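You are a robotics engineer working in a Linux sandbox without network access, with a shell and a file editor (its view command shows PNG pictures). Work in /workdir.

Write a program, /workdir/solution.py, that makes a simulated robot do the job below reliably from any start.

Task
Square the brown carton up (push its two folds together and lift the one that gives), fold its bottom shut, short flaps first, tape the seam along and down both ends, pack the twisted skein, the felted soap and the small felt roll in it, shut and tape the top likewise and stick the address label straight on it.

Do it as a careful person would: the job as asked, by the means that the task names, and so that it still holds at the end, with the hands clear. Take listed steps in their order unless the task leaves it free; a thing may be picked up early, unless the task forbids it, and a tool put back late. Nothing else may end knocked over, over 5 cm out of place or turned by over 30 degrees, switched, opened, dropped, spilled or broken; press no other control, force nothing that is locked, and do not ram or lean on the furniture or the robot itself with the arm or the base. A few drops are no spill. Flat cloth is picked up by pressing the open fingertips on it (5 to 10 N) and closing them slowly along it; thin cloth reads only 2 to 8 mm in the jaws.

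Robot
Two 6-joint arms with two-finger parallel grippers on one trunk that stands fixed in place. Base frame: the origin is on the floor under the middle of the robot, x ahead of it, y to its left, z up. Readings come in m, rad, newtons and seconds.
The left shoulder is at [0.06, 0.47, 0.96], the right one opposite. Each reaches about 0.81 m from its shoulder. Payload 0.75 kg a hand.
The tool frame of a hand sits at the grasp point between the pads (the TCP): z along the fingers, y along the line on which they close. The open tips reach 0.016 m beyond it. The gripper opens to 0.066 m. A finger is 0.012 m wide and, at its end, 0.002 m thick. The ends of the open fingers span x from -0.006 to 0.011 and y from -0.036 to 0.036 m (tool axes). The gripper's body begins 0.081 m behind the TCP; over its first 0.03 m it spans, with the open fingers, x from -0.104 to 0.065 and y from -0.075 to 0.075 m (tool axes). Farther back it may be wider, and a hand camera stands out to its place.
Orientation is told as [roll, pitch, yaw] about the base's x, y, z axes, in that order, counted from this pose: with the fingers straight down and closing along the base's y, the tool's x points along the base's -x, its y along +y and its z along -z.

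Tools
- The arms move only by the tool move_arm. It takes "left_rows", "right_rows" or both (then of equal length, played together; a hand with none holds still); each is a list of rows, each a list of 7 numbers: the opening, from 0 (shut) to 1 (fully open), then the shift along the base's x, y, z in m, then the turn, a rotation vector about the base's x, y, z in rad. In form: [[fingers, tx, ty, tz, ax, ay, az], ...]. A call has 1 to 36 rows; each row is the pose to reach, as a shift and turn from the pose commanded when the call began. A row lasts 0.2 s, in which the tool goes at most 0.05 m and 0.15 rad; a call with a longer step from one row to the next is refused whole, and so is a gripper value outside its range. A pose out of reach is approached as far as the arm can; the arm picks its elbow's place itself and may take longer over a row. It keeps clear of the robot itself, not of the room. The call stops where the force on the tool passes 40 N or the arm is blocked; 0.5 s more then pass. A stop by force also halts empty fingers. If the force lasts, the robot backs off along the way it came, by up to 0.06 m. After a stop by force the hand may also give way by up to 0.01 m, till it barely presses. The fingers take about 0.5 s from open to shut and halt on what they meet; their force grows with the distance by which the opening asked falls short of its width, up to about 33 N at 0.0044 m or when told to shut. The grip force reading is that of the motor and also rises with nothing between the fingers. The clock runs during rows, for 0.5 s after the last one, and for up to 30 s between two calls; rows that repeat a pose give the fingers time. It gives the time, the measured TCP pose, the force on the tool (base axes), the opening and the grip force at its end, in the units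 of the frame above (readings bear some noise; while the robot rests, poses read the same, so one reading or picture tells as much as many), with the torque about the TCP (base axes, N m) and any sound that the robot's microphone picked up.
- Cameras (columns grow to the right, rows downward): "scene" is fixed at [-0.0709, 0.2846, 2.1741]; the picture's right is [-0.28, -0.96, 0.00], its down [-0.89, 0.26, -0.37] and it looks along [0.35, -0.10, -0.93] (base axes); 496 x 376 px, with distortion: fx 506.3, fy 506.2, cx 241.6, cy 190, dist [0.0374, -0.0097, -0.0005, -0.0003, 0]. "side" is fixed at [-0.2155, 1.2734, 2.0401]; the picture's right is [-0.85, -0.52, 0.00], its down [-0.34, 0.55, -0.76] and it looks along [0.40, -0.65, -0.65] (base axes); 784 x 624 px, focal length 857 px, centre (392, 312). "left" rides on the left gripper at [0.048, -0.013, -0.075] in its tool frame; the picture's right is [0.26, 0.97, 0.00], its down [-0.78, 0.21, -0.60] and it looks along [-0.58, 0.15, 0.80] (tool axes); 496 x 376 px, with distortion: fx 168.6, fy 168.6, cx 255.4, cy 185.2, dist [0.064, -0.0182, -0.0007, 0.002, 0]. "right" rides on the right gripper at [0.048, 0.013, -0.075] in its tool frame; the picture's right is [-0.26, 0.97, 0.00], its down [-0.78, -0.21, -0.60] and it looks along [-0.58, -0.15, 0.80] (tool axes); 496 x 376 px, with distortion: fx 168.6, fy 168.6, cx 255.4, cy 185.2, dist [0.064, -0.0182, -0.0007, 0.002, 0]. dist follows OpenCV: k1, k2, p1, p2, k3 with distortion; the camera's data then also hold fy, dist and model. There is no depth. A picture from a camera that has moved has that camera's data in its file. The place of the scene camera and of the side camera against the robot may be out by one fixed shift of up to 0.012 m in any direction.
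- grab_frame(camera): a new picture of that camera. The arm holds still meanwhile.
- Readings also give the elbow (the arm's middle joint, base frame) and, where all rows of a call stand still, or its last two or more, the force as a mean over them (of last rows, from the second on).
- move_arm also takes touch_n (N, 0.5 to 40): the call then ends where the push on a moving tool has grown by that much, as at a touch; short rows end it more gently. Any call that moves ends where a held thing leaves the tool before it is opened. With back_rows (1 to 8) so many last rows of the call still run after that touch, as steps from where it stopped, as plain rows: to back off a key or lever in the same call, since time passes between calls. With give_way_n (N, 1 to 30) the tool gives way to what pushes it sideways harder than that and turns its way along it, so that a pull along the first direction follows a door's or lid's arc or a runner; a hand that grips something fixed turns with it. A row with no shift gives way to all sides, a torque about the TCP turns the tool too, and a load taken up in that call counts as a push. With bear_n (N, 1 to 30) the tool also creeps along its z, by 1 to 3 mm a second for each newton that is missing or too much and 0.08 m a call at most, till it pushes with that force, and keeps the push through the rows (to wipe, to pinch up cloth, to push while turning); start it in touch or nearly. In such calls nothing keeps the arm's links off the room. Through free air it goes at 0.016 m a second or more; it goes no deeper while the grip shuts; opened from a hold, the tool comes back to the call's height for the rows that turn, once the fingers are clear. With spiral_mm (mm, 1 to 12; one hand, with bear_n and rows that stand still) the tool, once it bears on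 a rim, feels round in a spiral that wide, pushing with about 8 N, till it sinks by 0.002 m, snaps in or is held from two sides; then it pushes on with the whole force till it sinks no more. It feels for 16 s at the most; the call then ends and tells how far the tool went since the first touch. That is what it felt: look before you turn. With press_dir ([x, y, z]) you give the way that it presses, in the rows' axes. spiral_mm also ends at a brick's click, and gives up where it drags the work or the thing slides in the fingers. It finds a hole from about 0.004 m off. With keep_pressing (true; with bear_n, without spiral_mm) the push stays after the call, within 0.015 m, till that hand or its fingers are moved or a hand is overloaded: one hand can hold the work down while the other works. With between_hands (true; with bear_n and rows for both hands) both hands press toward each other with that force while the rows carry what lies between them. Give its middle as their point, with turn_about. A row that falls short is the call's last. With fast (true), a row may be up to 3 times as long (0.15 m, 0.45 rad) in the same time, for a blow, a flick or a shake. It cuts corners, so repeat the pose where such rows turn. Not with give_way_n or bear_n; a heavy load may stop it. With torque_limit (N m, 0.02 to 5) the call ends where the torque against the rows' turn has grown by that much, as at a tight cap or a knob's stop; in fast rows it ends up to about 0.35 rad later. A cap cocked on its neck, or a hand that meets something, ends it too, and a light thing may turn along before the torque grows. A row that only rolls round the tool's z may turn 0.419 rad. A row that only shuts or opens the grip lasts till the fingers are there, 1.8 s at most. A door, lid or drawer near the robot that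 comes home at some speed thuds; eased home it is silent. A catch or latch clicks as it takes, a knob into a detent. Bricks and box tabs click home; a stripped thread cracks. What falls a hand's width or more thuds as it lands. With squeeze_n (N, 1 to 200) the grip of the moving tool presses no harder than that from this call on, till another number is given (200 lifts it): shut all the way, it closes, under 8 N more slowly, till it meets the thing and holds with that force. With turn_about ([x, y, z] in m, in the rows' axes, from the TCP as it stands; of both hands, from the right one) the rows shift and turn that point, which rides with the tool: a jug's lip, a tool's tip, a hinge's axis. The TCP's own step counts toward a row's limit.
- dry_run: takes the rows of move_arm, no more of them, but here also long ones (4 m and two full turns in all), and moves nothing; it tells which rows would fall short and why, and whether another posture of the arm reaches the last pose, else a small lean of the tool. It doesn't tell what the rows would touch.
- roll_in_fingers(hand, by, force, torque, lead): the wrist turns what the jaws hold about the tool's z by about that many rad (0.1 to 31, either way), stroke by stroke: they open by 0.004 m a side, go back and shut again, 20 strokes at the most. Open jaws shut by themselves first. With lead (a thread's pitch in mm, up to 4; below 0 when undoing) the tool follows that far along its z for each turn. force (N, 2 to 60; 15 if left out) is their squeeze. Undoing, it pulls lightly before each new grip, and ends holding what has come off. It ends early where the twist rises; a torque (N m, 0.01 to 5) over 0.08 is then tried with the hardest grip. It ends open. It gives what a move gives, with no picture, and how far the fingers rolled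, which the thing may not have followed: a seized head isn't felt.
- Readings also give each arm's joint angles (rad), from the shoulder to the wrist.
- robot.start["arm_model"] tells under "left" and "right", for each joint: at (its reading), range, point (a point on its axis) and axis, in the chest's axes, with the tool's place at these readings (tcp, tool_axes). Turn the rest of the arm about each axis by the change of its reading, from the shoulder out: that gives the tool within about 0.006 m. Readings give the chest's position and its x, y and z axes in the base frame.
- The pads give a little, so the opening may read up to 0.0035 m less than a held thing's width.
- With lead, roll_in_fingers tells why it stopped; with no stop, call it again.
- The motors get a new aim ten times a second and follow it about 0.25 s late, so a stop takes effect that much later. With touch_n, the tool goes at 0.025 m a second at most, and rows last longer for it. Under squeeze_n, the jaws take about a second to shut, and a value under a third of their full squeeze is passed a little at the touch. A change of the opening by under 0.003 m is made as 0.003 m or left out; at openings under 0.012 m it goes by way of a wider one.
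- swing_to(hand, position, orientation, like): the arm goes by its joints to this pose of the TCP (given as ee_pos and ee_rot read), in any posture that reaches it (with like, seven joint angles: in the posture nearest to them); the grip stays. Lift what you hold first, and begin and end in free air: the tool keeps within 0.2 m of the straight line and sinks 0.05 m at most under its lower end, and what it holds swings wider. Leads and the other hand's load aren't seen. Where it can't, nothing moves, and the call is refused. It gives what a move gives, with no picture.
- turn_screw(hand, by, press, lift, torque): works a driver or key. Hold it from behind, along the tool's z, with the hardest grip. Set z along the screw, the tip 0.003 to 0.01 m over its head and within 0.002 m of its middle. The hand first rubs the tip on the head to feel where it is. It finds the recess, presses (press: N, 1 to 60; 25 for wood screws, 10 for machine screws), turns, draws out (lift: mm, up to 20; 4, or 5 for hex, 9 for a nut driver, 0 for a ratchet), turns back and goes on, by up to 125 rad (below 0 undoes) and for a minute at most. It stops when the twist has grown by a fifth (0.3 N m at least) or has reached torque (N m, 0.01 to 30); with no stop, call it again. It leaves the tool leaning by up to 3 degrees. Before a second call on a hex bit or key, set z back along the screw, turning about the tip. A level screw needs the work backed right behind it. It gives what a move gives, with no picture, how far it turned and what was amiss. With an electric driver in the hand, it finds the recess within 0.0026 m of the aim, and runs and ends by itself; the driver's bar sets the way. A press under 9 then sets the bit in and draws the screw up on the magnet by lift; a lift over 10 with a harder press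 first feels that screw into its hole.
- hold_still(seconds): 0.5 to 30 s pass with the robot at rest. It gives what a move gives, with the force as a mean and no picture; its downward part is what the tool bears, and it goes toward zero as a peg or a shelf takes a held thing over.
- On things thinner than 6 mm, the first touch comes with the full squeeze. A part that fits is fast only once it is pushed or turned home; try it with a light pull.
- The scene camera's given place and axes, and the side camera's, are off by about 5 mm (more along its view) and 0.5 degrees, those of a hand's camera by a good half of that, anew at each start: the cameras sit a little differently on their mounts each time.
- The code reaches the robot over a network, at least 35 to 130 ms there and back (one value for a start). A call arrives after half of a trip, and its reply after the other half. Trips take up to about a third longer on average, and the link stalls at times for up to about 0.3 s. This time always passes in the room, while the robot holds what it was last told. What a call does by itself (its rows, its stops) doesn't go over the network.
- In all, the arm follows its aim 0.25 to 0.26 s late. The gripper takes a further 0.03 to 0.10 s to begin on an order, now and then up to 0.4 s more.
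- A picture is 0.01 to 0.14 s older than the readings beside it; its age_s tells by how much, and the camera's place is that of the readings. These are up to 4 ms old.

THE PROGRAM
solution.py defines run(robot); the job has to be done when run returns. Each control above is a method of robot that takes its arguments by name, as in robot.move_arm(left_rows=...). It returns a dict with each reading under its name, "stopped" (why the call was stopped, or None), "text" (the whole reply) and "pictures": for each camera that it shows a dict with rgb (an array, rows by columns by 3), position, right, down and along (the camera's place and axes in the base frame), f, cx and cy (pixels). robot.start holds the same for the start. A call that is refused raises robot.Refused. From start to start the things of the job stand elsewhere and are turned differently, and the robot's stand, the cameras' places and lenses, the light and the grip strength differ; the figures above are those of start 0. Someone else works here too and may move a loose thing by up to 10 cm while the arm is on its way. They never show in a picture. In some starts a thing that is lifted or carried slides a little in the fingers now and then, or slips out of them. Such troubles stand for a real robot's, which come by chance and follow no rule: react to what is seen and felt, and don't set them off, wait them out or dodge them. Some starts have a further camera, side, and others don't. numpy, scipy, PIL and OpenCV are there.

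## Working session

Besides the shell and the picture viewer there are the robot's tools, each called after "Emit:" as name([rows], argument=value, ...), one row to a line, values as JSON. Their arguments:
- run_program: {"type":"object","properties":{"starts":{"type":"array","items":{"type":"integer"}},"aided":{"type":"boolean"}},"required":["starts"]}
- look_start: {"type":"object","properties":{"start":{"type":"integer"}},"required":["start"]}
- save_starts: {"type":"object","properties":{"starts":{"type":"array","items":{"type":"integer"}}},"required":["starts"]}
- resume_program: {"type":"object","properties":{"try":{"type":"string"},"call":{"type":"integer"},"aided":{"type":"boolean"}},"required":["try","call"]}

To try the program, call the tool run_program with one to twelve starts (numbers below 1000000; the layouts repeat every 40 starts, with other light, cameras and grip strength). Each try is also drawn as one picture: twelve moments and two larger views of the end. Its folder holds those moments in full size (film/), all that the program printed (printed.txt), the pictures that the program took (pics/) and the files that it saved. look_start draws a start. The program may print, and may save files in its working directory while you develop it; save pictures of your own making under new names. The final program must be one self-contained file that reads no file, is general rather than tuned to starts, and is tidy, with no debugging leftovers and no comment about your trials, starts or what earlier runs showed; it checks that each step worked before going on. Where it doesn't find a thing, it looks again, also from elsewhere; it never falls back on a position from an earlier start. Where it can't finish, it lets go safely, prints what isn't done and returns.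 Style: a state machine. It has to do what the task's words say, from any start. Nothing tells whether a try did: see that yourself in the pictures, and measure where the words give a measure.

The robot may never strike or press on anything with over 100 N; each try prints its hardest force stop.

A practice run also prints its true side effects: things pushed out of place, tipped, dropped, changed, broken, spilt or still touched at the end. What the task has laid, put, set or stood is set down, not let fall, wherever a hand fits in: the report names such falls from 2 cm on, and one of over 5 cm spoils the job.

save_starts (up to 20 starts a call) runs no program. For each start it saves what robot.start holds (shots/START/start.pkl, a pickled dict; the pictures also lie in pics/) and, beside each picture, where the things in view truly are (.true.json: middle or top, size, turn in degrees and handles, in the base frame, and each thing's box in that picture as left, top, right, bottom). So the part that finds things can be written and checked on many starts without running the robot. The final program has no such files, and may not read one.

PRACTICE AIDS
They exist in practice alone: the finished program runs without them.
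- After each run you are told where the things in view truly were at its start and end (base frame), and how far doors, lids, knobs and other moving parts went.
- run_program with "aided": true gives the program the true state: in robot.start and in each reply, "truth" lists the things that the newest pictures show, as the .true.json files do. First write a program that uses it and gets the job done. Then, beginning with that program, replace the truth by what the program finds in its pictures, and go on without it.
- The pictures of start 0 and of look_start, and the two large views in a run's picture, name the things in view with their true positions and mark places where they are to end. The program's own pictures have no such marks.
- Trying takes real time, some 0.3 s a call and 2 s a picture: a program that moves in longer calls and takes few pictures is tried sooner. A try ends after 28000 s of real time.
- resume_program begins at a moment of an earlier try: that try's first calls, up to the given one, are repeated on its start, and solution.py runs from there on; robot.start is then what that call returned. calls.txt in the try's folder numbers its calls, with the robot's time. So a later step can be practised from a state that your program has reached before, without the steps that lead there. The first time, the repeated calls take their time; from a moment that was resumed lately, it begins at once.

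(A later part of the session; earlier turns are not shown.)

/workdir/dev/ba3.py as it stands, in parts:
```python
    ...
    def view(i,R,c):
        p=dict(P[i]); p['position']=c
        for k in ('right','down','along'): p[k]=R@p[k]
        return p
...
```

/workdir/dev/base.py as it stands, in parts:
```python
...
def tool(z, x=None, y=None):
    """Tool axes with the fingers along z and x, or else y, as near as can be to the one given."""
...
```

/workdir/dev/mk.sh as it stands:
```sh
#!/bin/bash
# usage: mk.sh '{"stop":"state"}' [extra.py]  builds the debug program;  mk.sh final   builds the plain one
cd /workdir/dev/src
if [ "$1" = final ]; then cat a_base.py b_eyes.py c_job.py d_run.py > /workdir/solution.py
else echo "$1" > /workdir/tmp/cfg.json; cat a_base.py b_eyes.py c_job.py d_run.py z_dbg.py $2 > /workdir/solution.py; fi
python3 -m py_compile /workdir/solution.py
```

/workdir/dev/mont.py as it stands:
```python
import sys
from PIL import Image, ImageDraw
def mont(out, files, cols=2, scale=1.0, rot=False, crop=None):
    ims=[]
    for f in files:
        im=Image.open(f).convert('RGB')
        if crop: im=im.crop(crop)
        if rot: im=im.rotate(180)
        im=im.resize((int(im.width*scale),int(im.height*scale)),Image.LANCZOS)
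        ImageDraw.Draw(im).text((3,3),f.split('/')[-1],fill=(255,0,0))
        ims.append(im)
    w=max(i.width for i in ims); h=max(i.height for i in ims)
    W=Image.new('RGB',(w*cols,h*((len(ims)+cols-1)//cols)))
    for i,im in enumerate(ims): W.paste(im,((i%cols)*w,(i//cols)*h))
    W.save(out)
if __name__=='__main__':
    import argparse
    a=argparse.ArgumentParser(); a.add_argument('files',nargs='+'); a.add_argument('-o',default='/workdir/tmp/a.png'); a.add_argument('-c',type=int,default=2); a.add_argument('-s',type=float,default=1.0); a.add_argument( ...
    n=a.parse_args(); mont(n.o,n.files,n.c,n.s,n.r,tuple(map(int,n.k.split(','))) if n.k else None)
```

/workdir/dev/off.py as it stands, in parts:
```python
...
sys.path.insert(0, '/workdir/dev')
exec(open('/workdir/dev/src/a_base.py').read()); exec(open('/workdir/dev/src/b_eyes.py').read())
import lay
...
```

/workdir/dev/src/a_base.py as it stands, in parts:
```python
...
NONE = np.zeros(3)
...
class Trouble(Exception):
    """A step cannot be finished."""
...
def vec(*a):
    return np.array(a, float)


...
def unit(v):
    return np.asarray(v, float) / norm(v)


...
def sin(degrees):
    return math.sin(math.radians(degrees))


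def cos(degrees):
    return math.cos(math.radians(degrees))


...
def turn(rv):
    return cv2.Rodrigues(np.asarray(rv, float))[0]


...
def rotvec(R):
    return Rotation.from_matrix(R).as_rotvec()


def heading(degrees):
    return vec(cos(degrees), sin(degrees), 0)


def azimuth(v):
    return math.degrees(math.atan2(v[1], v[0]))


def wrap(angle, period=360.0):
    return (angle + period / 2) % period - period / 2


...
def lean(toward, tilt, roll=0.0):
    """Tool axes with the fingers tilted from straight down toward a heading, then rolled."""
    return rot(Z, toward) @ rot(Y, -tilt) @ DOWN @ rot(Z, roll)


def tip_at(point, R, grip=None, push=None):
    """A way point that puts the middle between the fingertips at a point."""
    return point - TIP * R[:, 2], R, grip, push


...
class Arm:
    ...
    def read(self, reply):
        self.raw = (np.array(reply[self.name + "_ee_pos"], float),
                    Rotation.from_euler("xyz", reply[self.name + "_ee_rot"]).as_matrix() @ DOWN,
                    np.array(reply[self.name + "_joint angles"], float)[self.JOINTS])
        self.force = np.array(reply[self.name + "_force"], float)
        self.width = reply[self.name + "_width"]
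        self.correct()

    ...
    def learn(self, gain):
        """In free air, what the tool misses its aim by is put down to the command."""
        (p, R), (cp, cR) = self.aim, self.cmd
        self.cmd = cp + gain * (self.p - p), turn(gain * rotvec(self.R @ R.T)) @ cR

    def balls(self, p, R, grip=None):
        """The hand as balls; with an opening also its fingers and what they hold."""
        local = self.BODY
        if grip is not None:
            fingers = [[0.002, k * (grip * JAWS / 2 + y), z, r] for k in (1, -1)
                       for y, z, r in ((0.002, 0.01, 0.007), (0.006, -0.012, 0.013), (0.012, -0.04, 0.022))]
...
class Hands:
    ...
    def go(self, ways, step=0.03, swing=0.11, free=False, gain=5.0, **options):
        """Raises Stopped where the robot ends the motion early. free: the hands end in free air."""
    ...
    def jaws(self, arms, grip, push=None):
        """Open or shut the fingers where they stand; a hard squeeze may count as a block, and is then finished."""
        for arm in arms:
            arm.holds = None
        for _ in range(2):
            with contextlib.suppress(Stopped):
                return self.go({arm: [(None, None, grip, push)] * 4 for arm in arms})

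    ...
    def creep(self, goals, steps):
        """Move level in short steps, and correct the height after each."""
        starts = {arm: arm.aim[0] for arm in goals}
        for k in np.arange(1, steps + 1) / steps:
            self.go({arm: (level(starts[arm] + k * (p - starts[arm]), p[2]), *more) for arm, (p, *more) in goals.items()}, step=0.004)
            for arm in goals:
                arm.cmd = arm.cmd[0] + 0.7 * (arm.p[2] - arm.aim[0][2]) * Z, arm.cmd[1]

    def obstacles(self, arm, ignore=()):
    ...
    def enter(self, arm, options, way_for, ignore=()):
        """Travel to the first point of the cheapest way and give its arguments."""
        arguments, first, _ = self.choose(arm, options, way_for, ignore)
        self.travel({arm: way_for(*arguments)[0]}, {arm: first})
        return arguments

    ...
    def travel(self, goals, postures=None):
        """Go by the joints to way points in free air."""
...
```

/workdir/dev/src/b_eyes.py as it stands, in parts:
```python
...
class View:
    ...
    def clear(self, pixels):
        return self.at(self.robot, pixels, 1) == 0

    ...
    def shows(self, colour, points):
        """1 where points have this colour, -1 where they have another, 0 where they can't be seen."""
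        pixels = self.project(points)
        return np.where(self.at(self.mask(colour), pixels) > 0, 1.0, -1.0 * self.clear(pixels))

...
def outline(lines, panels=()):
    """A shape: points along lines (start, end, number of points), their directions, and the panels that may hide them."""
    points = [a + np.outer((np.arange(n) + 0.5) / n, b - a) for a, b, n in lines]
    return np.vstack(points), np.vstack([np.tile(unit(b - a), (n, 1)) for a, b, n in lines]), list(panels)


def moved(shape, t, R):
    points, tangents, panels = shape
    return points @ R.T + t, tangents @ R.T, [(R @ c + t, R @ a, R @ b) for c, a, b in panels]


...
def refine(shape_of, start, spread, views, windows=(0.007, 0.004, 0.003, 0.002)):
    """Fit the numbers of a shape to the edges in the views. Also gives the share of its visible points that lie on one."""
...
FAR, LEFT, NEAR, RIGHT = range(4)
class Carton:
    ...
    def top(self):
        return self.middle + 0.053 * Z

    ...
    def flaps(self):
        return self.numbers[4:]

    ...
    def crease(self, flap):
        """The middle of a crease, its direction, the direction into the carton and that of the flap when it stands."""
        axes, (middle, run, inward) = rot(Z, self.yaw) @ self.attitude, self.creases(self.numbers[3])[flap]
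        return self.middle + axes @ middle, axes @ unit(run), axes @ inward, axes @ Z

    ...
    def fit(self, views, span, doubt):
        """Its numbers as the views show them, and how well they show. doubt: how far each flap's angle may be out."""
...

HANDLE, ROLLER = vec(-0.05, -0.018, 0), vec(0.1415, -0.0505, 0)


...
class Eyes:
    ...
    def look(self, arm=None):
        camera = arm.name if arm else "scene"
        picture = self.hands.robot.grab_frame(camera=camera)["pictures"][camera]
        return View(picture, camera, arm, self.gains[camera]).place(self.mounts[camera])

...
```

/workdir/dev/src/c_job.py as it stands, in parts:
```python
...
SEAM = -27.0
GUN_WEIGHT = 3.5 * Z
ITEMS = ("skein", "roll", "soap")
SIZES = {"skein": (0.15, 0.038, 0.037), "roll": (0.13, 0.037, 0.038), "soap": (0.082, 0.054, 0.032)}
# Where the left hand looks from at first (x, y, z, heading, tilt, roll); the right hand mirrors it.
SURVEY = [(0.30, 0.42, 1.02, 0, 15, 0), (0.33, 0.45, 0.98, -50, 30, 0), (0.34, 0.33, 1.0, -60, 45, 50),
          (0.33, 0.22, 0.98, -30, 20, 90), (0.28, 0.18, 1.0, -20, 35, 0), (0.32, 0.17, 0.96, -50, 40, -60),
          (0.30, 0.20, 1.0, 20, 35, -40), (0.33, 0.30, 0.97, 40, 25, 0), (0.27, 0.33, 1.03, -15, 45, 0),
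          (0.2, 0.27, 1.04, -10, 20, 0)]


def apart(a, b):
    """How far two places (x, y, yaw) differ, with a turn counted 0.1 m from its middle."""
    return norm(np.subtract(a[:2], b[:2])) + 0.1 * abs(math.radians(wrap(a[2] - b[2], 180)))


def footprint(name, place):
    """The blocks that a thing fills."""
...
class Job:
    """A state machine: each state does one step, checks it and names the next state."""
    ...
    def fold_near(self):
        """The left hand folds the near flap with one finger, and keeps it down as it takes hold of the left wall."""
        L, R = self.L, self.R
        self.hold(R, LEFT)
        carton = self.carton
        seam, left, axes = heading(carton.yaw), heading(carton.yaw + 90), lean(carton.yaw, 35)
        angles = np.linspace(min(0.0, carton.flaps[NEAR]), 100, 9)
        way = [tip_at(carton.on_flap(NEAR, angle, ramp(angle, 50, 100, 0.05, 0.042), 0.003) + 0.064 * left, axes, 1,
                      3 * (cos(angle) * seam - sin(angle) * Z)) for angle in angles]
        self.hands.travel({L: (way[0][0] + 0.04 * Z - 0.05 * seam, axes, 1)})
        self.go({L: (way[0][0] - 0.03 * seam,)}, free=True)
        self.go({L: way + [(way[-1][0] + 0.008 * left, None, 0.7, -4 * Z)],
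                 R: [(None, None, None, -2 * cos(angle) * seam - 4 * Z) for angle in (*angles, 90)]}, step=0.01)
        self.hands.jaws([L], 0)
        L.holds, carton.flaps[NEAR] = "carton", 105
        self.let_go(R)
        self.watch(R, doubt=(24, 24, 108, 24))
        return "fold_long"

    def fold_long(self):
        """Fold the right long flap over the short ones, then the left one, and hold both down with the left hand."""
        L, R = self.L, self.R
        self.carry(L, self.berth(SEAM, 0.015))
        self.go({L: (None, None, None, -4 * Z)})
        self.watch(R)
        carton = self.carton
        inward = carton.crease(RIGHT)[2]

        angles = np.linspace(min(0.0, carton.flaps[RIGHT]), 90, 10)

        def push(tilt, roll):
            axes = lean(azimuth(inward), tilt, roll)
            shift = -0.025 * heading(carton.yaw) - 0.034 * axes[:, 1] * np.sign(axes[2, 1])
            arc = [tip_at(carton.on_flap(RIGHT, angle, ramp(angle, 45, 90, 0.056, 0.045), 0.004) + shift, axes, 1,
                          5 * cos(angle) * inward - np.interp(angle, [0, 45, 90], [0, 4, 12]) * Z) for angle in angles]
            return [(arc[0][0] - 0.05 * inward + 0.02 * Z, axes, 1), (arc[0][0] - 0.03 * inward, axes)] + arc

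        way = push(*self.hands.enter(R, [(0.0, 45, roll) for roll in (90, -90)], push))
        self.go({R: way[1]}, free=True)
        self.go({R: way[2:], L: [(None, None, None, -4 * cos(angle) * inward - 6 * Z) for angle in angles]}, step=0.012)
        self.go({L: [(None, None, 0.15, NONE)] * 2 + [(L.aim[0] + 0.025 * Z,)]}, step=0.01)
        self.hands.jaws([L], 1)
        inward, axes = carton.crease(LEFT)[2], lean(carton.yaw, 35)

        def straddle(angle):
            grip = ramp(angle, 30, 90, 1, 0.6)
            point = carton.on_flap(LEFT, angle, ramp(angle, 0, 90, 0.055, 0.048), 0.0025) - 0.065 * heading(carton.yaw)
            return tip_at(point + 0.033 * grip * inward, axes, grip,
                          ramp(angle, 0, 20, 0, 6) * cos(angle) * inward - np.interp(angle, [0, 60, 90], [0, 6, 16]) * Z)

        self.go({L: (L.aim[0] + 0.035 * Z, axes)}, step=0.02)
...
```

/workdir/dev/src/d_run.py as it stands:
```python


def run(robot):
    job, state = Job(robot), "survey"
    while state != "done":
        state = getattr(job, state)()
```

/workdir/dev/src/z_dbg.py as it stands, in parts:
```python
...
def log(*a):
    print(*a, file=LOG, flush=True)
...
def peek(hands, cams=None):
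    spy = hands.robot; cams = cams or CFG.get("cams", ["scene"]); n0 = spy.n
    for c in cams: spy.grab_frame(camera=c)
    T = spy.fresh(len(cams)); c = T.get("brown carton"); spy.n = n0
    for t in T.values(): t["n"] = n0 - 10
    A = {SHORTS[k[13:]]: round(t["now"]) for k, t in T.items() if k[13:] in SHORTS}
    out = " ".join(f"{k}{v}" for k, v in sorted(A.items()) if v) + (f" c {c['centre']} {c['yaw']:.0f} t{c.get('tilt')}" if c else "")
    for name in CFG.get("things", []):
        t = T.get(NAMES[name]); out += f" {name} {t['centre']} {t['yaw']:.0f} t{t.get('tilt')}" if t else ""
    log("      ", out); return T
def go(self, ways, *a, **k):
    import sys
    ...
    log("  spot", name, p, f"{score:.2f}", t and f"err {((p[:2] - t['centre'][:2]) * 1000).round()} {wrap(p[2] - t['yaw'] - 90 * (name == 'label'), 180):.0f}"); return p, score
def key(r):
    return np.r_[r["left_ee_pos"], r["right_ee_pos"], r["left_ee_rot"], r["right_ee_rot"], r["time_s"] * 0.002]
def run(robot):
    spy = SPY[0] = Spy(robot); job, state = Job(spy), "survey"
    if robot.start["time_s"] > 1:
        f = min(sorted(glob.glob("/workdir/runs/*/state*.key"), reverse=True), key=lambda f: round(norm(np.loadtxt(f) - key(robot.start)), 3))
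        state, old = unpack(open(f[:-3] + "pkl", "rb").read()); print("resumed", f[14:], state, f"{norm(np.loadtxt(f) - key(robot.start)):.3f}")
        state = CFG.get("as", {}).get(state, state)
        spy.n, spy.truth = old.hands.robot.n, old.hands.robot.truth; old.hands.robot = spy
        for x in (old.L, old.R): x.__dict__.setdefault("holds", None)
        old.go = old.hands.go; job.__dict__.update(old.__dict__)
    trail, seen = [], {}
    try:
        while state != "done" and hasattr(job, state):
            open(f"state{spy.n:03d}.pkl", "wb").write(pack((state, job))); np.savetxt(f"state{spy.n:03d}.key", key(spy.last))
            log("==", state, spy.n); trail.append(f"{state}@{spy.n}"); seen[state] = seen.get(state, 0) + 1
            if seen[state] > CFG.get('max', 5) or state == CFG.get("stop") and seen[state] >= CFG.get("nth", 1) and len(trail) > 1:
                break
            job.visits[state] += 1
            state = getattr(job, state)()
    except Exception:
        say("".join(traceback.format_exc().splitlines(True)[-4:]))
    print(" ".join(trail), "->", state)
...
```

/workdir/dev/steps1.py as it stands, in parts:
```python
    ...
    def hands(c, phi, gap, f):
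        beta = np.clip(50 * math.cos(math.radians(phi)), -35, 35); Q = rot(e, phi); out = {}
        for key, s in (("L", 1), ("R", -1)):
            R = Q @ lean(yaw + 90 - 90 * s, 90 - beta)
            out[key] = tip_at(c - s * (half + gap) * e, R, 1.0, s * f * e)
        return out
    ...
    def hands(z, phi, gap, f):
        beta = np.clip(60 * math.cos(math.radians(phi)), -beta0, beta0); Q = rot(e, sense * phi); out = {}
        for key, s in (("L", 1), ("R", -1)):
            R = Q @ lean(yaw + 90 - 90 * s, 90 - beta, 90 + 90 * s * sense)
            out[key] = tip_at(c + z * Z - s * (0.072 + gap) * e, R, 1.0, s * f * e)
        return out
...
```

```bash
cd /workdir; python3 - <<'EOF'
import re
p='dev/src/b_eyes.py'; s=open(p).read()
s=s.replace('''HANDLE, ROLLER = vec(-0.05, -0.018, 0), vec(0.1415, -0.0505, 0)
''','''HANDLE, ROLLER, HUB = vec(-0.05, -0.018, 0), vec(0.1415, -0.0505, 0), vec(0.04, 0.0085, 0)


def find_held_gun(view, p, R):
    """The tape gun's origin and axes in the frame of the tool at p, R that holds it, and how well it shows."""
    lines = [(HUB + 0.024 * Z + r * heading(a - 4), HUB + 0.024 * Z + r * heading(a + 4), 1) for r in (0.037, 0.054) for a in range(0, 360, 8)]
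    lines += [(vec(-0.11, v, 0.013), vec(-0.021, v, 0.013), 14) for v in (-0.0285, -0.0075)]
    shape = outline(lines + [(vec(-0.017, -0.025, 0.013), vec(-0.017, -0.011, 0.013), 6)])

    def seat(x):
        axes = lean(0, x[0], 180).T @ turn(np.radians([x[1], 0, x[2]]))
        return -axes @ (HANDLE + x[3:]), axes

    view.robot[:] = 0
    x, share = max((refine(lambda x: moved(moved(shape, *seat(x)), p, R), (tilt, 0, 0, 0, 0, 0), (8, 3, 3, 0.01, 0.003, 0.005),
                           [view], (0.01, 0.006, 0.004, 0.002, 0.0015)) for tilt in (25, 35, 45, 55)), key=lambda fit: fit[1])
    return seat(x), share
''')
open(p,'w').write(s)
p='dev/src/a_base.py'; s=open(p).read()
s=s.replace('''        self.cmd = cp + gain * (self.p - p), turn(gain * rotvec(self.R @ R.T)) @ cR
''','''        self.cmd = cp + gain * (self.p - p), turn(gain * rotvec(self.R @ R.T)) @ cR

    def steer(self, axis, point=NONE):
        """Likewise, but only along one axis and for a point that rides with the tool."""
        miss = self.p + self.R @ point - self.aim[0] - self.aim[1] @ point
        self.cmd = self.cmd[0] + 0.7 * np.dot(miss, axis) * axis, self.cmd[1]
''')
s=s.replace('''                arm.cmd = arm.cmd[0] + 0.7 * (arm.p[2] - arm.aim[0][2]) * Z, arm.cmd[1]
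''','''                arm.steer(Z)
''')
open(p,'w').write(s)
p='dev/src/c_job.py'; s=open(p).read()
s=s.replace('''GUN_WEIGHT = 3.5 * Z
''','''GUN_WEIGHT = 3.5 * Z
# The roller's way from the far wall to the cut, in stretches: toward the far end, up from the top, pitch of the gun,
# push toward the far end and push down.
TAPING = [[(0.15, -0.055, -92, 0, 0)],
          [(0.125, -0.06, -93, 0, 0), (0.119, -0.06, -93, -7, 0)],
          [(0.119, -0.03, -95, -7, 0), (0.119, -0.01, -100, -7, 0)],
          [(0.119, 0.004, -108, -7, 0), (0.115, 0.016, -114, -4, 0), (0.095, 0.014, -116, 0, 2.5)],
          [(0.067, 0.012, -116, 0, 7.5)],
          [(0.03, 0.012, -110, 0, 7.5)],
          [(0.0, 0.012, -110, 0, 7.5), (-0.03, 0.012, -115, 0, 7.5)],
          [(-0.06, 0.012, -125, 0, 7.5), (-0.08, 0.012, -135, 0, 7.5)],
          [(-0.1, 0.012, -148, 0, 7.5), (-0.122, 0.008, -152, 0, 2.5)],
          [(-0.119, -0.005, -152, 6, 0), (-0.119, -0.03, -152, 6, 0)],
          [(-0.119, -0.07, -152, 6, 0)],
          [(-0.12, -0.06, -143, 5, 0), (-0.124, -0.06, -128, 5, 0), (-0.15, -0.06, -128, 0, 0)]]
''')
s+='''
    def seat_gun(self):
        """Look how the gun sits in the right hand."""
        (origin, axes), share = find_held_gun(self.eyes.look(self.R), self.R.p, self.R.R)
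        if share < 0.55:
            raise Trouble("the tape gun is not in the hand")
        self.gun = origin + axes @ ROLLER, axes
        self.R.load = np.array([(*(origin + axes @ part), radius) for part, radius in
                                ((HUB, 0.058), (ROLLER - 0.02 * X, 0.035), (HANDLE - 0.09 * X, 0.018))])

    def gun_pose(self, x, z, pitch, forward=0.0, down=0.0):
        seam, (roller, seat) = heading(self.carton.yaw), self.gun
        nose, side = sin(pitch) * Z - cos(pitch) * seam, np.cross(seam, Z)
        axes = np.column_stack([nose, np.cross(side, nose), side]) @ seat.T
        return self.carton.top + x * seam + z * Z - axes @ roller, axes, None, GUN_WEIGHT + forward * seam - down * Z

    def roll_tape(self, stretches):
        for stretch in stretches:
            self.seat_gun()
            self.go({self.R: [self.gun_pose(*point) for point in stretch]}, step=0.007)
            self.R.steer(heading(self.carton.yaw + 90), self.gun[0])

    def steady(self):
        """Press the shut carton down with the left hand, beside the seam."""
        inward = self.carton.crease(LEFT)[2]

        def press(roll):
            point, axes = self.carton.top - 0.047 * inward + 0.015 * heading(self.carton.yaw), lean(azimuth(inward), 45, roll)
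            return [tip_at(point + 0.05 * Z - 0.02 * inward, axes, 0, NONE), tip_at(point + 0.012 * Z, axes), tip_at(point, axes, 0, -12 * Z)]

        way = press(*self.hands.enter(self.L, [(0.0, roll) for roll in (90, -90)], press))
        self.go({self.L: way[1]}, free=True)
        self.go({self.L: way[2]}, step=0.006)

    def tape(self):
        """Roll tape up the far wall, along the seam and down the near wall, and cut it. Half way the left hand steps aside."""
        L, R, left = self.L, self.R, heading(self.carton.yaw + 90)
        self.seat_gun()
        self.hands.travel({R: self.gun_pose(0.15, 0.05, -90)})
        self.hands.heard.clear()
        self.roll_tape(TAPING[:6])
        self.go({L: [(L.p + 0.04 * Z, None, None, NONE), (L.p + 0.05 * Z + 0.1 * left,)]}, step=0.02)
        self.steady()
        self.roll_tape(TAPING[6:])
        self.go({R: self.gun_pose(-0.16, 0.06, -120)}, step=0.02)
        self.go({L: [(L.p + 0.03 * Z, None, None, NONE), (L.p + 0.06 * Z + 0.08 * left, None, 1)]}, step=0.02)
        return "put_gun"
'''
open(p,'w').write(s)
p='dev/src/z_dbg.py'; s=open(p).read()
s=s.replace('''    log("      ", out); return T
''','''    t, job = T.get("teal tape gun"), JOB[0]
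    if t and c and hands.R.holds == "gun" and hasattr(job, "gun"):
        G = hands.R.R @ job.gun[1]; a, b = unit(G @ vec(-0.093, -0.018, 0)), unit(np.subtract(t["handles"][0], t["centre"]))
        G = turn(np.cross(a, b)) @ G; r = t["centre"] + G @ ROLLER; mid, yaw = true_middle(T, job.carton); e = heading(yaw)
        out += f" ROLLER {(1000 * vec((r - mid) @ e, (r - mid) @ heading(yaw + 90), r[2] - job.carton.top[2])).round()} psi {wrap(math.degrees(math.atan2(G[2, 0], -G[:, 0] @ e)) + 180) - 180:.0f} err {((hands.R.p + hands.R.R @ job.gun[0] - r) * 1000).round()} boxerr {((job.carton.middle - mid) * 1000).round()[:2]} {job.carton.yaw - yaw:.0f}"
    log("      ", out); return T
JOB = [None]
def true_middle(T, carton):
    c, e = np.array(T["brown carton"]["centre"]), heading(T["brown carton"]["yaw"])
    n = np.cross(Z, e); n *= np.sign(n @ (carton.middle - c))
    return c + 0.072 * n, carton.yaw + wrap(T["brown carton"]["yaw"] - carton.yaw, 180)
''')
s=s.replace('''job, state = Job(spy), "survey"
''','''job, state = Job(spy), "survey"; JOB[0] = job
''')
s=s.replace('''def key(r):''','''_held = find_held_gun
def find_held_gun(view, p, R):
    seat, share = _held(view, p, R)
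    log(f"  held {np.degrees(np.arctan2(seat[1][2, 0], seat[1][0, 0])):.0f} roller {(seat[0] + seat[1] @ ROLLER)} q{share:.2f}"); return seat, share
def key(r):''')
open(p,'w').write(s)
EOF
dev/mk.sh '{"fits":1,"stop":"put_gun","peek":["roll_tape"],"every":1,"cams":["side"]}'
```

```text
(no output)
```

Emit:
resume_program(try="077_start0", call=119, aided=true)

```text
start 0: the program ran to its end; ended at 209 s after 14 calls; force stops 0; side effects: order back is still touched; order back bottom is still touched; order front bottom is still touched; order left bottom is still touched; picture: runs/079_start0/film.png
truly, at the start (base frame, m): brown carton middle [0.495, 0.122, 0.742], turned -85.0 degrees; twisted skein middle [0.518, 0.536, 0.758], turned 175.0 degrees; brown carton inside top [0.451, 0.119, 0.813], turned -85.0 degrees; felted soap middle [0.387, 0.399, 0.756], turned 102.0 degrees; small felt roll middle [0.474, 0.335, 0.759], turned -74.0 degrees; address label middle [0.499, -0.385, 0.815], turned -81.0 degrees; leaflet middle [0.709, 0.42, 0.887], turned -88.0 degrees; brown carton left bottom flap middle [0.41, 0.15, 0.748], turned to 0.0 degrees (shut 90.0, open 0.0); brown carton left wall middle [0.492, 0.157, 0.748], turned to 2.0 degrees (shut 90.0, open 0.0); brown carton back bottom flap middle [0.421, -0.024, 0.751], turned to 0.0 degrees (shut 90.0, open 0.0); brown carton left top flap middle [0.574, 0.164, 0.748], turned to 0.0 degrees (shut 90.0, open 0.0); brown carton front bottom flap middle [0.409, 0.115, 0.742], turned to 0.0 degrees (shut 90.0, open 0.0); brown carton front top flap middle [0.581, 0.13, 0.742], turned to 0.0 degrees (shut 90.0, open 0.0); brown carton back wall middle [0.507, -0.017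, 0.751], turned to 178.0 degrees (shut 90.0, open 0.0); teal tape gun middle [0.531, -0.195, 0.769], turned -3.0 degrees; brown carton back top flap middle [0.593, -0.01, 0.751], turned to 0.0 degrees (shut 90.0, open 0.0)
truly, at the end (base frame, m): brown carton middle [0.413, -0.042, 0.847], turned -21.0 degrees; twisted skein middle [0.518, 0.536, 0.758], turned 175.0 degrees; brown carton inside top [0.431, 0.004, 0.916], turned -21.0 degrees; felted soap middle [0.387, 0.399, 0.756], turned 102.0 degrees; small felt roll middle [0.474, 0.335, 0.759], turned -74.0 degrees; address label middle [0.499, -0.385, 0.815], turned -81.0 degrees; brown carton front bottom flap middle [0.418, -0.03, 0.907], turned to 90.4 degrees (shut 90.0, open 0.0); brown carton left bottom flap middle [0.367, 0.027, 0.915], turned to 93.0 degrees (shut 90.0, open 0.0); brown carton back bottom flap middle [0.458, 0.056, 0.984], turned to -14.6 degrees (shut 90.0, open 0.0); brown carton back wall middle [0.467, 0.079, 0.902], turned to 92.8 degrees (shut 90.0, open 0.0); brown carton left wall middle [0.34, 0.057, 0.875], turned to 87.1 degrees (shut 90.0, open 0.0); brown carton right bottom flap middle [0.501, -0.022, 0.915], turned to 94.8 degrees (shut 90.0, open 0.0); brown carton front top flap middle [0.427, -0.006, 0.77], turned to 10.8 degrees (shut 90.0, open 0.0); brown carton back top flap middle [0.479, 0.11, 0.822], turned to -1.4 degrees (shut 90.0, open 0.0); brown carton left top flap middle [0.351, 0.087, 0.798], turned to -1.4 degrees (shut 90.0, open 0.0); brown carton right wall middle [0.54, -0.02, 0.874], turned to 87.1 degrees (shut 90.0, open 0.0)
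truly, parts that move: brown carton left bottom flap turns from 90 (shut) to 0 (open) degrees: 0 at the start, 0 to 104.9 on the way, 93 at the end; brown carton left wall turns from 90 (shut) to 0 (open) degrees: 2 at the start, 2 to 90.2 on the way, 87.1 at the end; brown carton back bottom flap turns from 90 (shut) to 0 (open) degrees: 0 at the start, -14.6 to 0.9 on the way, -14.6 at the end; brown carton left top flap turns from 90 (shut) to 0 (open) degrees: 0 at the start, -1.4 to 0 on the way, -1.4 at the end; brown carton front bottom flap turns from 90 (shut) to 0 (open) degrees: 0 at the start, -0.3 to 90.5 on the way, 90.4 at the end; brown carton front top flap turns from 90 (shut) to 0 (open) degrees: 0 at the start, -9.1 to 10.8 on the way, 10.8 at the end; brown carton back wall turns from 90 (shut) to 0 (open) degrees: 178 at the start, 89.8 to 178 on the way, 92.8 at the end; brown carton back top flap turns from 90 (shut) to 0 (open) degrees: 0 at the start, -1.6 to 1 on the way, -1.4 at the end
resumed 077_start0/state119.key fold_long 0.003
  fit 126 bottom up 0.412 0.017 -30 sh-2 q0.82 -5,3,-3@97/95 -3,4,-1@3/-0 -3,7,-0@96/96 -5,5,-1@-3/-0 1s
  STOP 133 in row 10 (left hand): the arm was blocked (hand on something outside); the comman
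    ~~~^^^^^^^^^^^^^^^^^^^^^
  File "solution.py", line 353, in go
    raise Stopped(why)
<run_path>.Stopped: stopped in row 10 (left hand): the arm was blocked (hand on something outside); the commanded pose is now the measured one

fold_long@119 -> fold_long
```

```bash
cd /workdir; cat runs/079_start0/log.txt | cut -c1-220; echo; grep -A30 "== fold_long" runs/077_start0/log.txt | cut -c1-220 | head -50; ls runs/079_start0/film
```

```text
== fold_long 119
 [120 190s set_down:1240] l [0.395 0.117 0.904] e[-3  2 -7] r1 F[ 4 -5 -2] w0.0027
 [121 191s set_down:1241] l [0.387 0.107 0.905] e[0 1 1] r0 F[-3  6  3] w0.0027
 [122 192s fold_long:1337] l [0.387 0.107 0.905] e[0 1 1] r0 F[-2  5  4] w0.0027
 [123 193s travel:459] r [ 0.36  -0.172  1.027] e[-1 -2 -2] r0 F[ 0 -1 -1] w0.0659
  fit 126 bottom up 0.412 0.017 -30 sh-2 q0.82 -5,3,-3@97/95 -3,4,-1@3/-0 -3,7,-0@96/96 -5,5,-1@-3/-0 1s
  choose right [45.0, -90.0] [ 0.9 -0.1  2.2  0.3  0.3 -2. ] 0.58
 [127 198s travel:459] r [ 0.313 -0.1    0.964] e[0 2 1] r1 F[0 0 2] w0.0659
 [128 199s fold_long:1352] r [ 0.323 -0.085  0.945] e[1 0 1] r0 F[-4 -4  0] w0.0659
 [129 202s fold_long:1353] r [ 0.363 -0.014  0.887] e[ 0 -1 -5] r0 F[ 3  2 11] w0.0659 l [0.389 0.107 0.904] e[2 0 1] r1 F[1 0 7] w0.0027
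 [130 204s fold_long:1354] l [0.384 0.111 0.914] e[ -3   4 -15] r2 F[  3  -3 -13] w0.0095
 [131 206s jaws:370] l [0.399 0.128 0.916] e[ 13  21 -13] r4 F[  4   6 -12] w0.0643
 [132 207s fold_long:1364] l [0.398 0.127 0.935] e[ 11  20 -28] r5 F[  7   2 -20] w0.0648
  STOP 133 in row 10 (left hand): the arm was blocked (hand on something outside); the comman
 [133 209s fold_long:1365] l [0.404 0.111 0.944] e[0 0 0] r0 F[2 0 0] w0.0597
  ^ raised in fold_long:1365
    ~~~^^^^^^^^^^^^^^^^^^^^^
  File "solution.py", line 353, in go
    raise Stopped(why)
<run_path>.Stopped: stopped in row 10 (left hand): the arm was blocked (hand on something outside); the commanded pose is now the measured one


== fold_long 119
 [120 191s set_down:1180] l [0.395 0.118 0.904] e[-3  2 -7] r1 F[ 3 -4 -2] w0.0027
 [121 192s set_down:1181] l [0.388 0.107 0.905] e[1 1 1] r0 F[-3  7  3] w0.0027
 [122 193s fold_long:1277] l [0.388 0.107 0.905] e[1 1 1] r0 F[-2  3  6] w0.0027
       W87 Wb93 bt-1 ft1 lb96 rb95 c [0.38, -0.049, 0.862] -29 t90
 [123 194s travel:454] r [ 0.36  -0.172  1.027] e[-2 -2 -2] r0 F[-2  0 -2] w0.0659
  fit 126 bottom up 0.413 0.018 -30 sh-2 q0.81 -5,3,-3@96/95 -3,5,-2@3/-0 -3,7,-0@96/96 -4,5,-1@-3/-0 1s
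  choose right [45.0, -90.0] [ 0.9 -0.1  2.2  0.3  0.3 -1.9] 0.58
 [127 199s travel:454] r [ 0.313 -0.101  0.964] e[1 1 0] r1 F[1 0 3] w0.0659
 [128 200s fold_long:1292] r [ 0.324 -0.083  0.946] e[2 1 2] r0 F[-2 -3  1] w0.0659
       W87 Wb93 bt-1 ft1 lb96 rb95 c [0.38, -0.049, 0.862] -28 t90
 [129 201s fold_long:1293] r [ 0.349 -0.043  0.94 ] e[ 1 -2 -2] r0 F[ -6 -11   1] w0.0656 l [0.39  0.109 0.904] e[3 2 1] r1 F[1 8 8] w0.0027
       W87 Wb93 fb14 ft1 lb96 rb95 c [0.389, -0.048, 0.862] -26 t90
 [130 203s fold_long:1293] r [ 0.362 -0.02   0.925] e[ 2 -1 -2] r1 F[-5 -8  5] w0.0659 l [0.392 0.111 0.904] e[5 4 1] r1 F[2 5 6] w0.0027
       W87 Wb93 bt2 fb43 ft1 lb96 rb95 c [0.393, -0.046, 0.861] -25 t90
 [131 204s fold_long:1293] r [ 0.365 -0.013  0.894] e[ 1 -1 -7] r1 F[3 3 8] w0.0659 l [0.391 0.108 0.904] e[4 2 1] r1 F[1 2 7] w0.0027
       W87 Wb93 bt-1 fb84 ft4 lb96 rb95 c [0.391, -0.049, 0.862] -26 t90
 [132 205s fold_long:1293] r [ 0.364 -0.014  0.887] e[ 0 -1 -5] r0 F[ 4  2 13] w0.0659 l [0.39  0.107 0.904] e[3 0 1] r1 F[0 3 6] w0.0027
       W88 Wb92 bt-2 fb90 ft4 lb96 rb95 c [0.389, -0.05, 0.861] -26 t90
 [133 207s jaws:365] l [0.407 0.127 0.905] e[20 20  2] r3 F[-1 14  7] w0.0637
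 [134 208s fold_long:1303] l [0.387 0.104 0.962] e[ 0 -2 -2] r0 F[ 1 -2 -4] w0.0656
       W87 Wb93 bt-1 fb90 ft6 lb90 rb95 c [0.395, -0.053, 0.861] -23 t90
 [135 210s fold_long:1304] l [0.369 0.067 0.965] e[-1 -2  2] r1 F[-1  9  2] w0.0659
       W87 Wb93 bb10 bt-1 fb90 ft6 lb90 rb95 c [0.395, -0.053, 0.861] -23 t90
 [136 211s fold_long:1304] l [0.363 0.053 0.945] e[2 1 2] r1 F[ 3  2 10] w0.0554
       W87 Wb93 bb44 bt-1 fb90 ft6 lb90 rb95 c [0.395, -0.053, 0.861] -23 t90
 [137 213s fold_long:1304] l [0.358 0.051 0.916] e[-2  0 -3] r1 F[ 1 -3 20] w0.0421
       W87 Wb93 bb90 bt-1 fb90 ft6 lb90 rb95 c [0.395, -0.053, 0.861] -23 t90
 [138 214s fold_long:1304] l [0.358 0.051 0.915] e[-3 -1  1] r1 F[-2  0 24] w0.0405
       W87 Wb93 bb90 bt-1 fb90 ft6 lb90 rb95 c [0.395, -0.053, 0.861] -23 t90
 [139 217s fold_long:1305] r [ 0.335 -0.068  0.964] e[-1  2 -2] r0 F[ 4  6 -2] w0.0659
00_161s.png
01_170s.png
02_170s.png
03_180s.png
04_180s.png
05_188s.png
06_188s.png
07_193s.png
08_193s.png
09_204s.png
10_204s.png
11_209s.png
```

View /workdir/runs/079_start0/film.png

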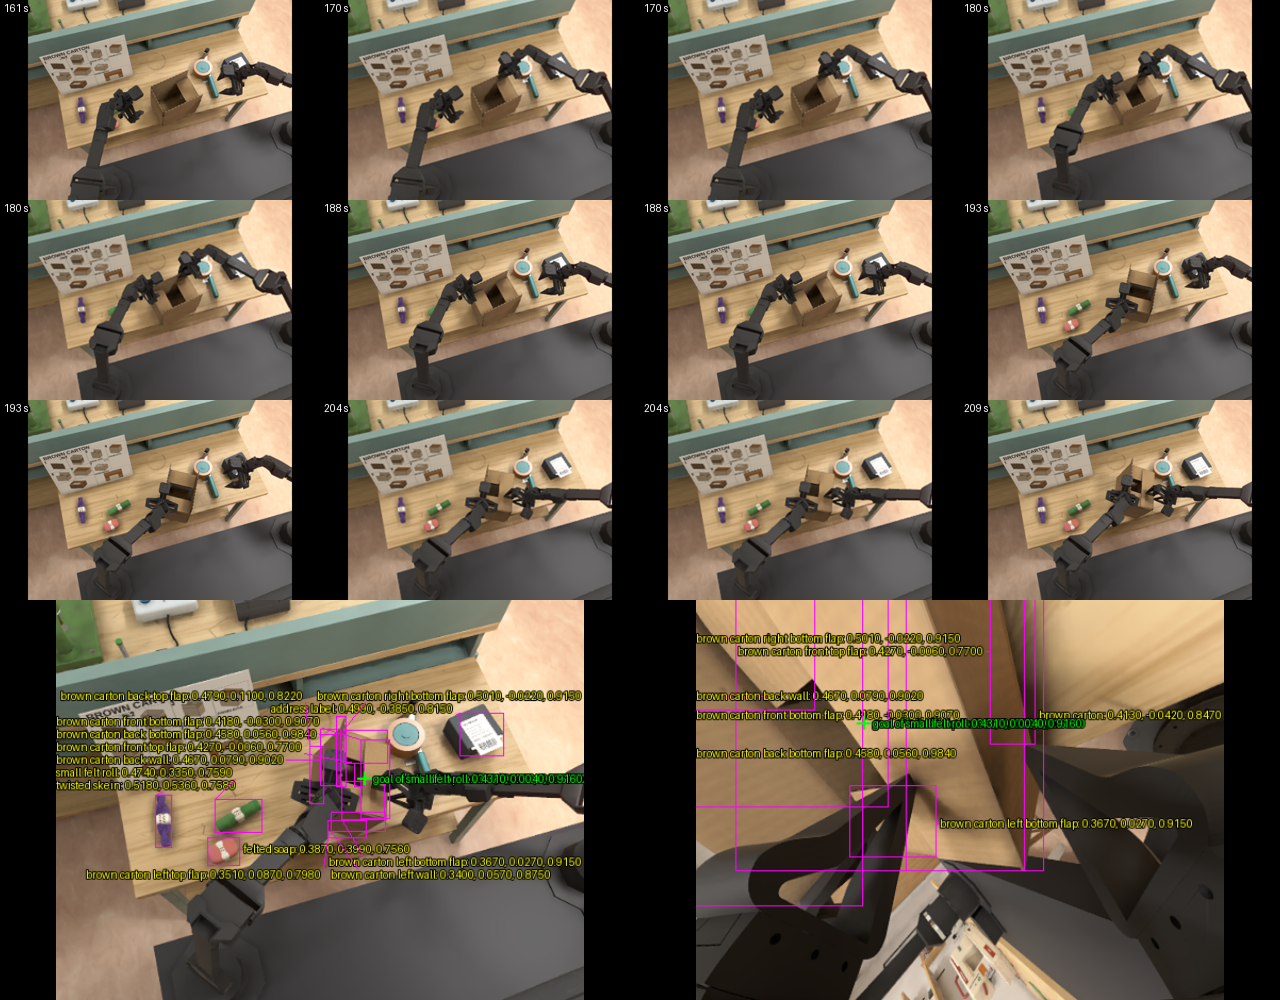

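```bash
cd /workdir; ls runs/079_start0/pics | tail; python3 dev/mont.py -r -s 3 -c 1 -k 130,90,380,290 $(ls runs/079_start0/pics/*left.png | tail -1)
```

```text
146_scene.json
146_scene.png
151_left.json
151_left.png
152_right.json
152_right.png
153_scene.json
153_scene.png
```

View /workdir/tmp/a.png

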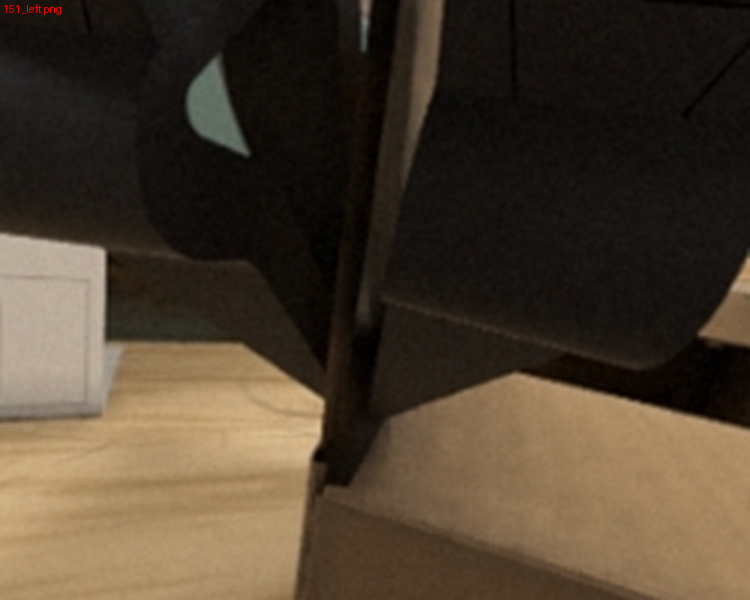

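```bash
cd /workdir; python3 - <<'EOF'
p='dev/src/c_job.py'; s=open(p).read()
s=s.replace('''        return "fold_long"

    def fold_long(self):
        """Fold the right long flap over the short ones, then the left one, and hold both down with the left hand."""''','''        return "fold_right"

    def fold_right(self):
        """Turn the carton for taping, and fold the right long flap over the short ones."""''')
s=s.replace('''        inward = carton.crease(RIGHT)[2]

        angles''','''        inward, angles''').replace('''inward, angles = np.linspace(min(0.0, carton.flaps[RIGHT]), 90, 10)''','''inward, angles = carton.crease(RIGHT)[2], np.linspace(min(0.0, carton.flaps[RIGHT]), 90, 10)''')
s=s.replace('''        self.go({L: [(None, None, 0.15, NONE)] * 2 + [(L.aim[0] + 0.025 * Z,)]}, step=0.01)
        self.hands.jaws([L], 1)
        inward, axes''','''        carton.flaps[RIGHT] = 90
        return "fold_left"

    def fold_left(self):
        """Fold the left long flap, and hold both long flaps down with the left hand."""
        L, R, carton = self.L, self.R, self.carton
        self.go({L: [(None, None, 0.15, NONE)] * 2 + [(L.aim[0] + 0.025 * Z,)]}, step=0.01)
        self.hands.jaws([L], 1)
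        inward, axes''')
open(p,'w').write(s)
EOF
cat > dev/src/x3.py <<'EOF'
def fold_left(self):
    L = self.L; seam = heading(self.carton.yaw); p = L.aim[0]
    def pk(): peek(self.hands, ["left"])
    pk()
    self.go({L: [(None, None, 0.12, NONE)] * 4}); pk()
    for d in (0.008, 0.016, 0.03):
        self.go({L: (p - d * L.aim[1][:, 2],)}, step=0.006); pk()
    return "done"
Job.fold_left = fold_left
EOF
dev/mk.sh '{"as":{"fold_long":"fold_right"}}' x3.py
```

```text
(no output)
```

Emit:
resume_program(try="077_start0", call=119, aided=true)

```text
start 0: the program ran to its end; ended at 207 s after 19 calls; force stops 0; side effects: order back is still touched; order back bottom is still touched; order front bottom is still touched; order left bottom is still touched; picture: runs/080_start0/film.png
truly, at the start (base frame, m): brown carton middle [0.495, 0.122, 0.742], turned -85.0 degrees; twisted skein middle [0.518, 0.536, 0.758], turned 175.0 degrees; brown carton inside top [0.451, 0.119, 0.813], turned -85.0 degrees; felted soap middle [0.387, 0.399, 0.756], turned 102.0 degrees; small felt roll middle [0.474, 0.335, 0.759], turned -74.0 degrees; address label middle [0.499, -0.385, 0.815], turned -81.0 degrees; leaflet middle [0.709, 0.42, 0.887], turned -88.0 degrees; brown carton left bottom flap middle [0.41, 0.15, 0.748], turned to 0.0 degrees (shut 90.0, open 0.0); brown carton left wall middle [0.492, 0.157, 0.748], turned to 2.0 degrees (shut 90.0, open 0.0); brown carton back bottom flap middle [0.421, -0.024, 0.751], turned to 0.0 degrees (shut 90.0, open 0.0); brown carton left top flap middle [0.574, 0.164, 0.748], turned to 0.0 degrees (shut 90.0, open 0.0); brown carton front bottom flap middle [0.409, 0.115, 0.742],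 turned to 0.0 degrees (shut 90.0, open 0.0); brown carton front top flap middle [0.581, 0.13, 0.742], turned to 0.0 degrees (shut 90.0, open 0.0); brown carton back wall middle [0.507, -0.017, 0.751], turned to 178.0 degrees (shut 90.0, open 0.0); teal tape gun middle [0.531, -0.195, 0.769], turned -3.0 degrees; brown carton back top flap middle [0.593, -0.01, 0.751], turned to 0.0 degrees (shut 90.0, open 0.0)
truly, at the end (base frame, m): brown carton middle [0.387, -0.039, 0.861], turned -19.0 degrees; twisted skein middle [0.518, 0.536, 0.758], turned 175.0 degrees; brown carton inside top [0.409, 0.025, 0.912], turned -19.0 degrees; felted soap middle [0.387, 0.399, 0.756], turned 102.0 degrees; small felt roll middle [0.474, 0.335, 0.759], turned -74.0 degrees; address label middle [0.499, -0.385, 0.815], turned -81.0 degrees; brown carton front bottom flap middle [0.397, -0.009, 0.914], turned to 90.5 degrees (shut 90.0, open 0.0); brown carton left bottom flap middle [0.344, 0.046, 0.911], turned to 94.5 degrees (shut 90.0, open 0.0); brown carton back bottom flap middle [0.438, 0.09, 0.959], turned to -4.9 degrees (shut 90.0, open 0.0); brown carton back wall middle [0.439, 0.094, 0.873], turned to 92.8 degrees (shut 90.0, open 0.0); brown carton left wall middle [0.312, 0.062, 0.867], turned to 87.2 degrees (shut 90.0, open 0.0); brown carton right bottom flap middle [0.48, 0.003, 0.911], turned to 94.8 degrees (shut 90.0, open 0.0); brown carton front top flap middle [0.388, -0.035, 0.775], turned to -4.1 degrees (shut 90.0, open 0.0); brown carton left top flap middle [0.314, 0.068, 0.785], turned to -0.0 degrees (shut 90.0, open 0.0); brown carton right wall middle [0.514, -0.007, 0.867], turned to 87.2 degrees (shut 90.0, open 0.0); brown carton back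 top flap middle [0.442, 0.102, 0.787], turned to -1.4 degrees (shut 90.0, open 0.0)
truly, parts that move: brown carton left bottom flap turns from 90 (shut) to 0 (open) degrees: 0 at the start, 0 to 97.7 on the way, 94.5 at the end; brown carton left wall turns from 90 (shut) to 0 (open) degrees: 2 at the start, 2 to 88 on the way, 87.2 at the end; brown carton back bottom flap turns from 90 (shut) to 0 (open) degrees: 0 at the start, -4.9 to 0.1 on the way, -4.9 at the end; brown carton left top flap turns from 90 (shut) to 0 (open) degrees: 0 at the start, 0 to 0 on the way, -0 at the end; brown carton front bottom flap turns from 90 (shut) to 0 (open) degrees: 0 at the start, -0.3 to 90.5 on the way, 90.5 at the end; brown carton front top flap turns from 90 (shut) to 0 (open) degrees: 0 at the start, -4.1 to 5.5 on the way, -4.1 at the end; brown carton back wall turns from 90 (shut) to 0 (open) degrees: 178 at the start, 92 to 178 on the way, 92.8 at the end; brown carton back top flap turns from 90 (shut) to 0 (open) degrees: 0 at the start, -2.8 to 0 on the way, -1.4 at the end
resumed 079_start0/state119.key fold_long 0.000
fold_right@119 fold_left@129 -> done
```

```bash
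cd /workdir; sed -n '/== fold_left/,$p' runs/080_start0/log.txt | cut -c1-220;  python3 dev/mont.py -r -s 2 -c 3 -k 130,90,380,290 $(ls runs/080_start0/pics/*left.png | tail -5)
```

```text
== fold_left 129
       W88 Wb92 bt-3 fb90 ft5 lb96 rb95 c [0.388, -0.052, 0.861] -26 t90
 [130 203s fold_left:1605] l [0.389 0.106 0.905] e[2 0 1] r0 F[1 0 1] w0.0073
       W87 Wb93 bt-3 fb90 ft5 lb96 rb95 c [0.389, -0.052, 0.861] -26 t90
 [131 204s fold_left:1607] l [0.382 0.108 0.905] e[-1 -1 -5] r1 F[ 5 -8 -6] w0.0076
       W87 Wb93 bt-1 fb90 ft6 lb96 rb95 c [0.389, -0.049, 0.861] -22 t90
 [132 205s fold_left:1607] l [0.377 0.109 0.908] e[-1 -2 -8] r1 F[  8 -10 -10] w0.0078
       W87 Wb93 bt-1 fb90 ft2 lb95 rb95 c [0.39, -0.047, 0.861] -21 t88
 [133 207s fold_left:1607] l [0.368 0.113 0.916] e[ -3  -2 -12] r1 F[  8 -14 -12] w0.0081
       W87 Wb93 bb-5 bt-1 fb90 ft-4 lb94 rb95 c [0.387, -0.039, 0.861] -19 t85
```

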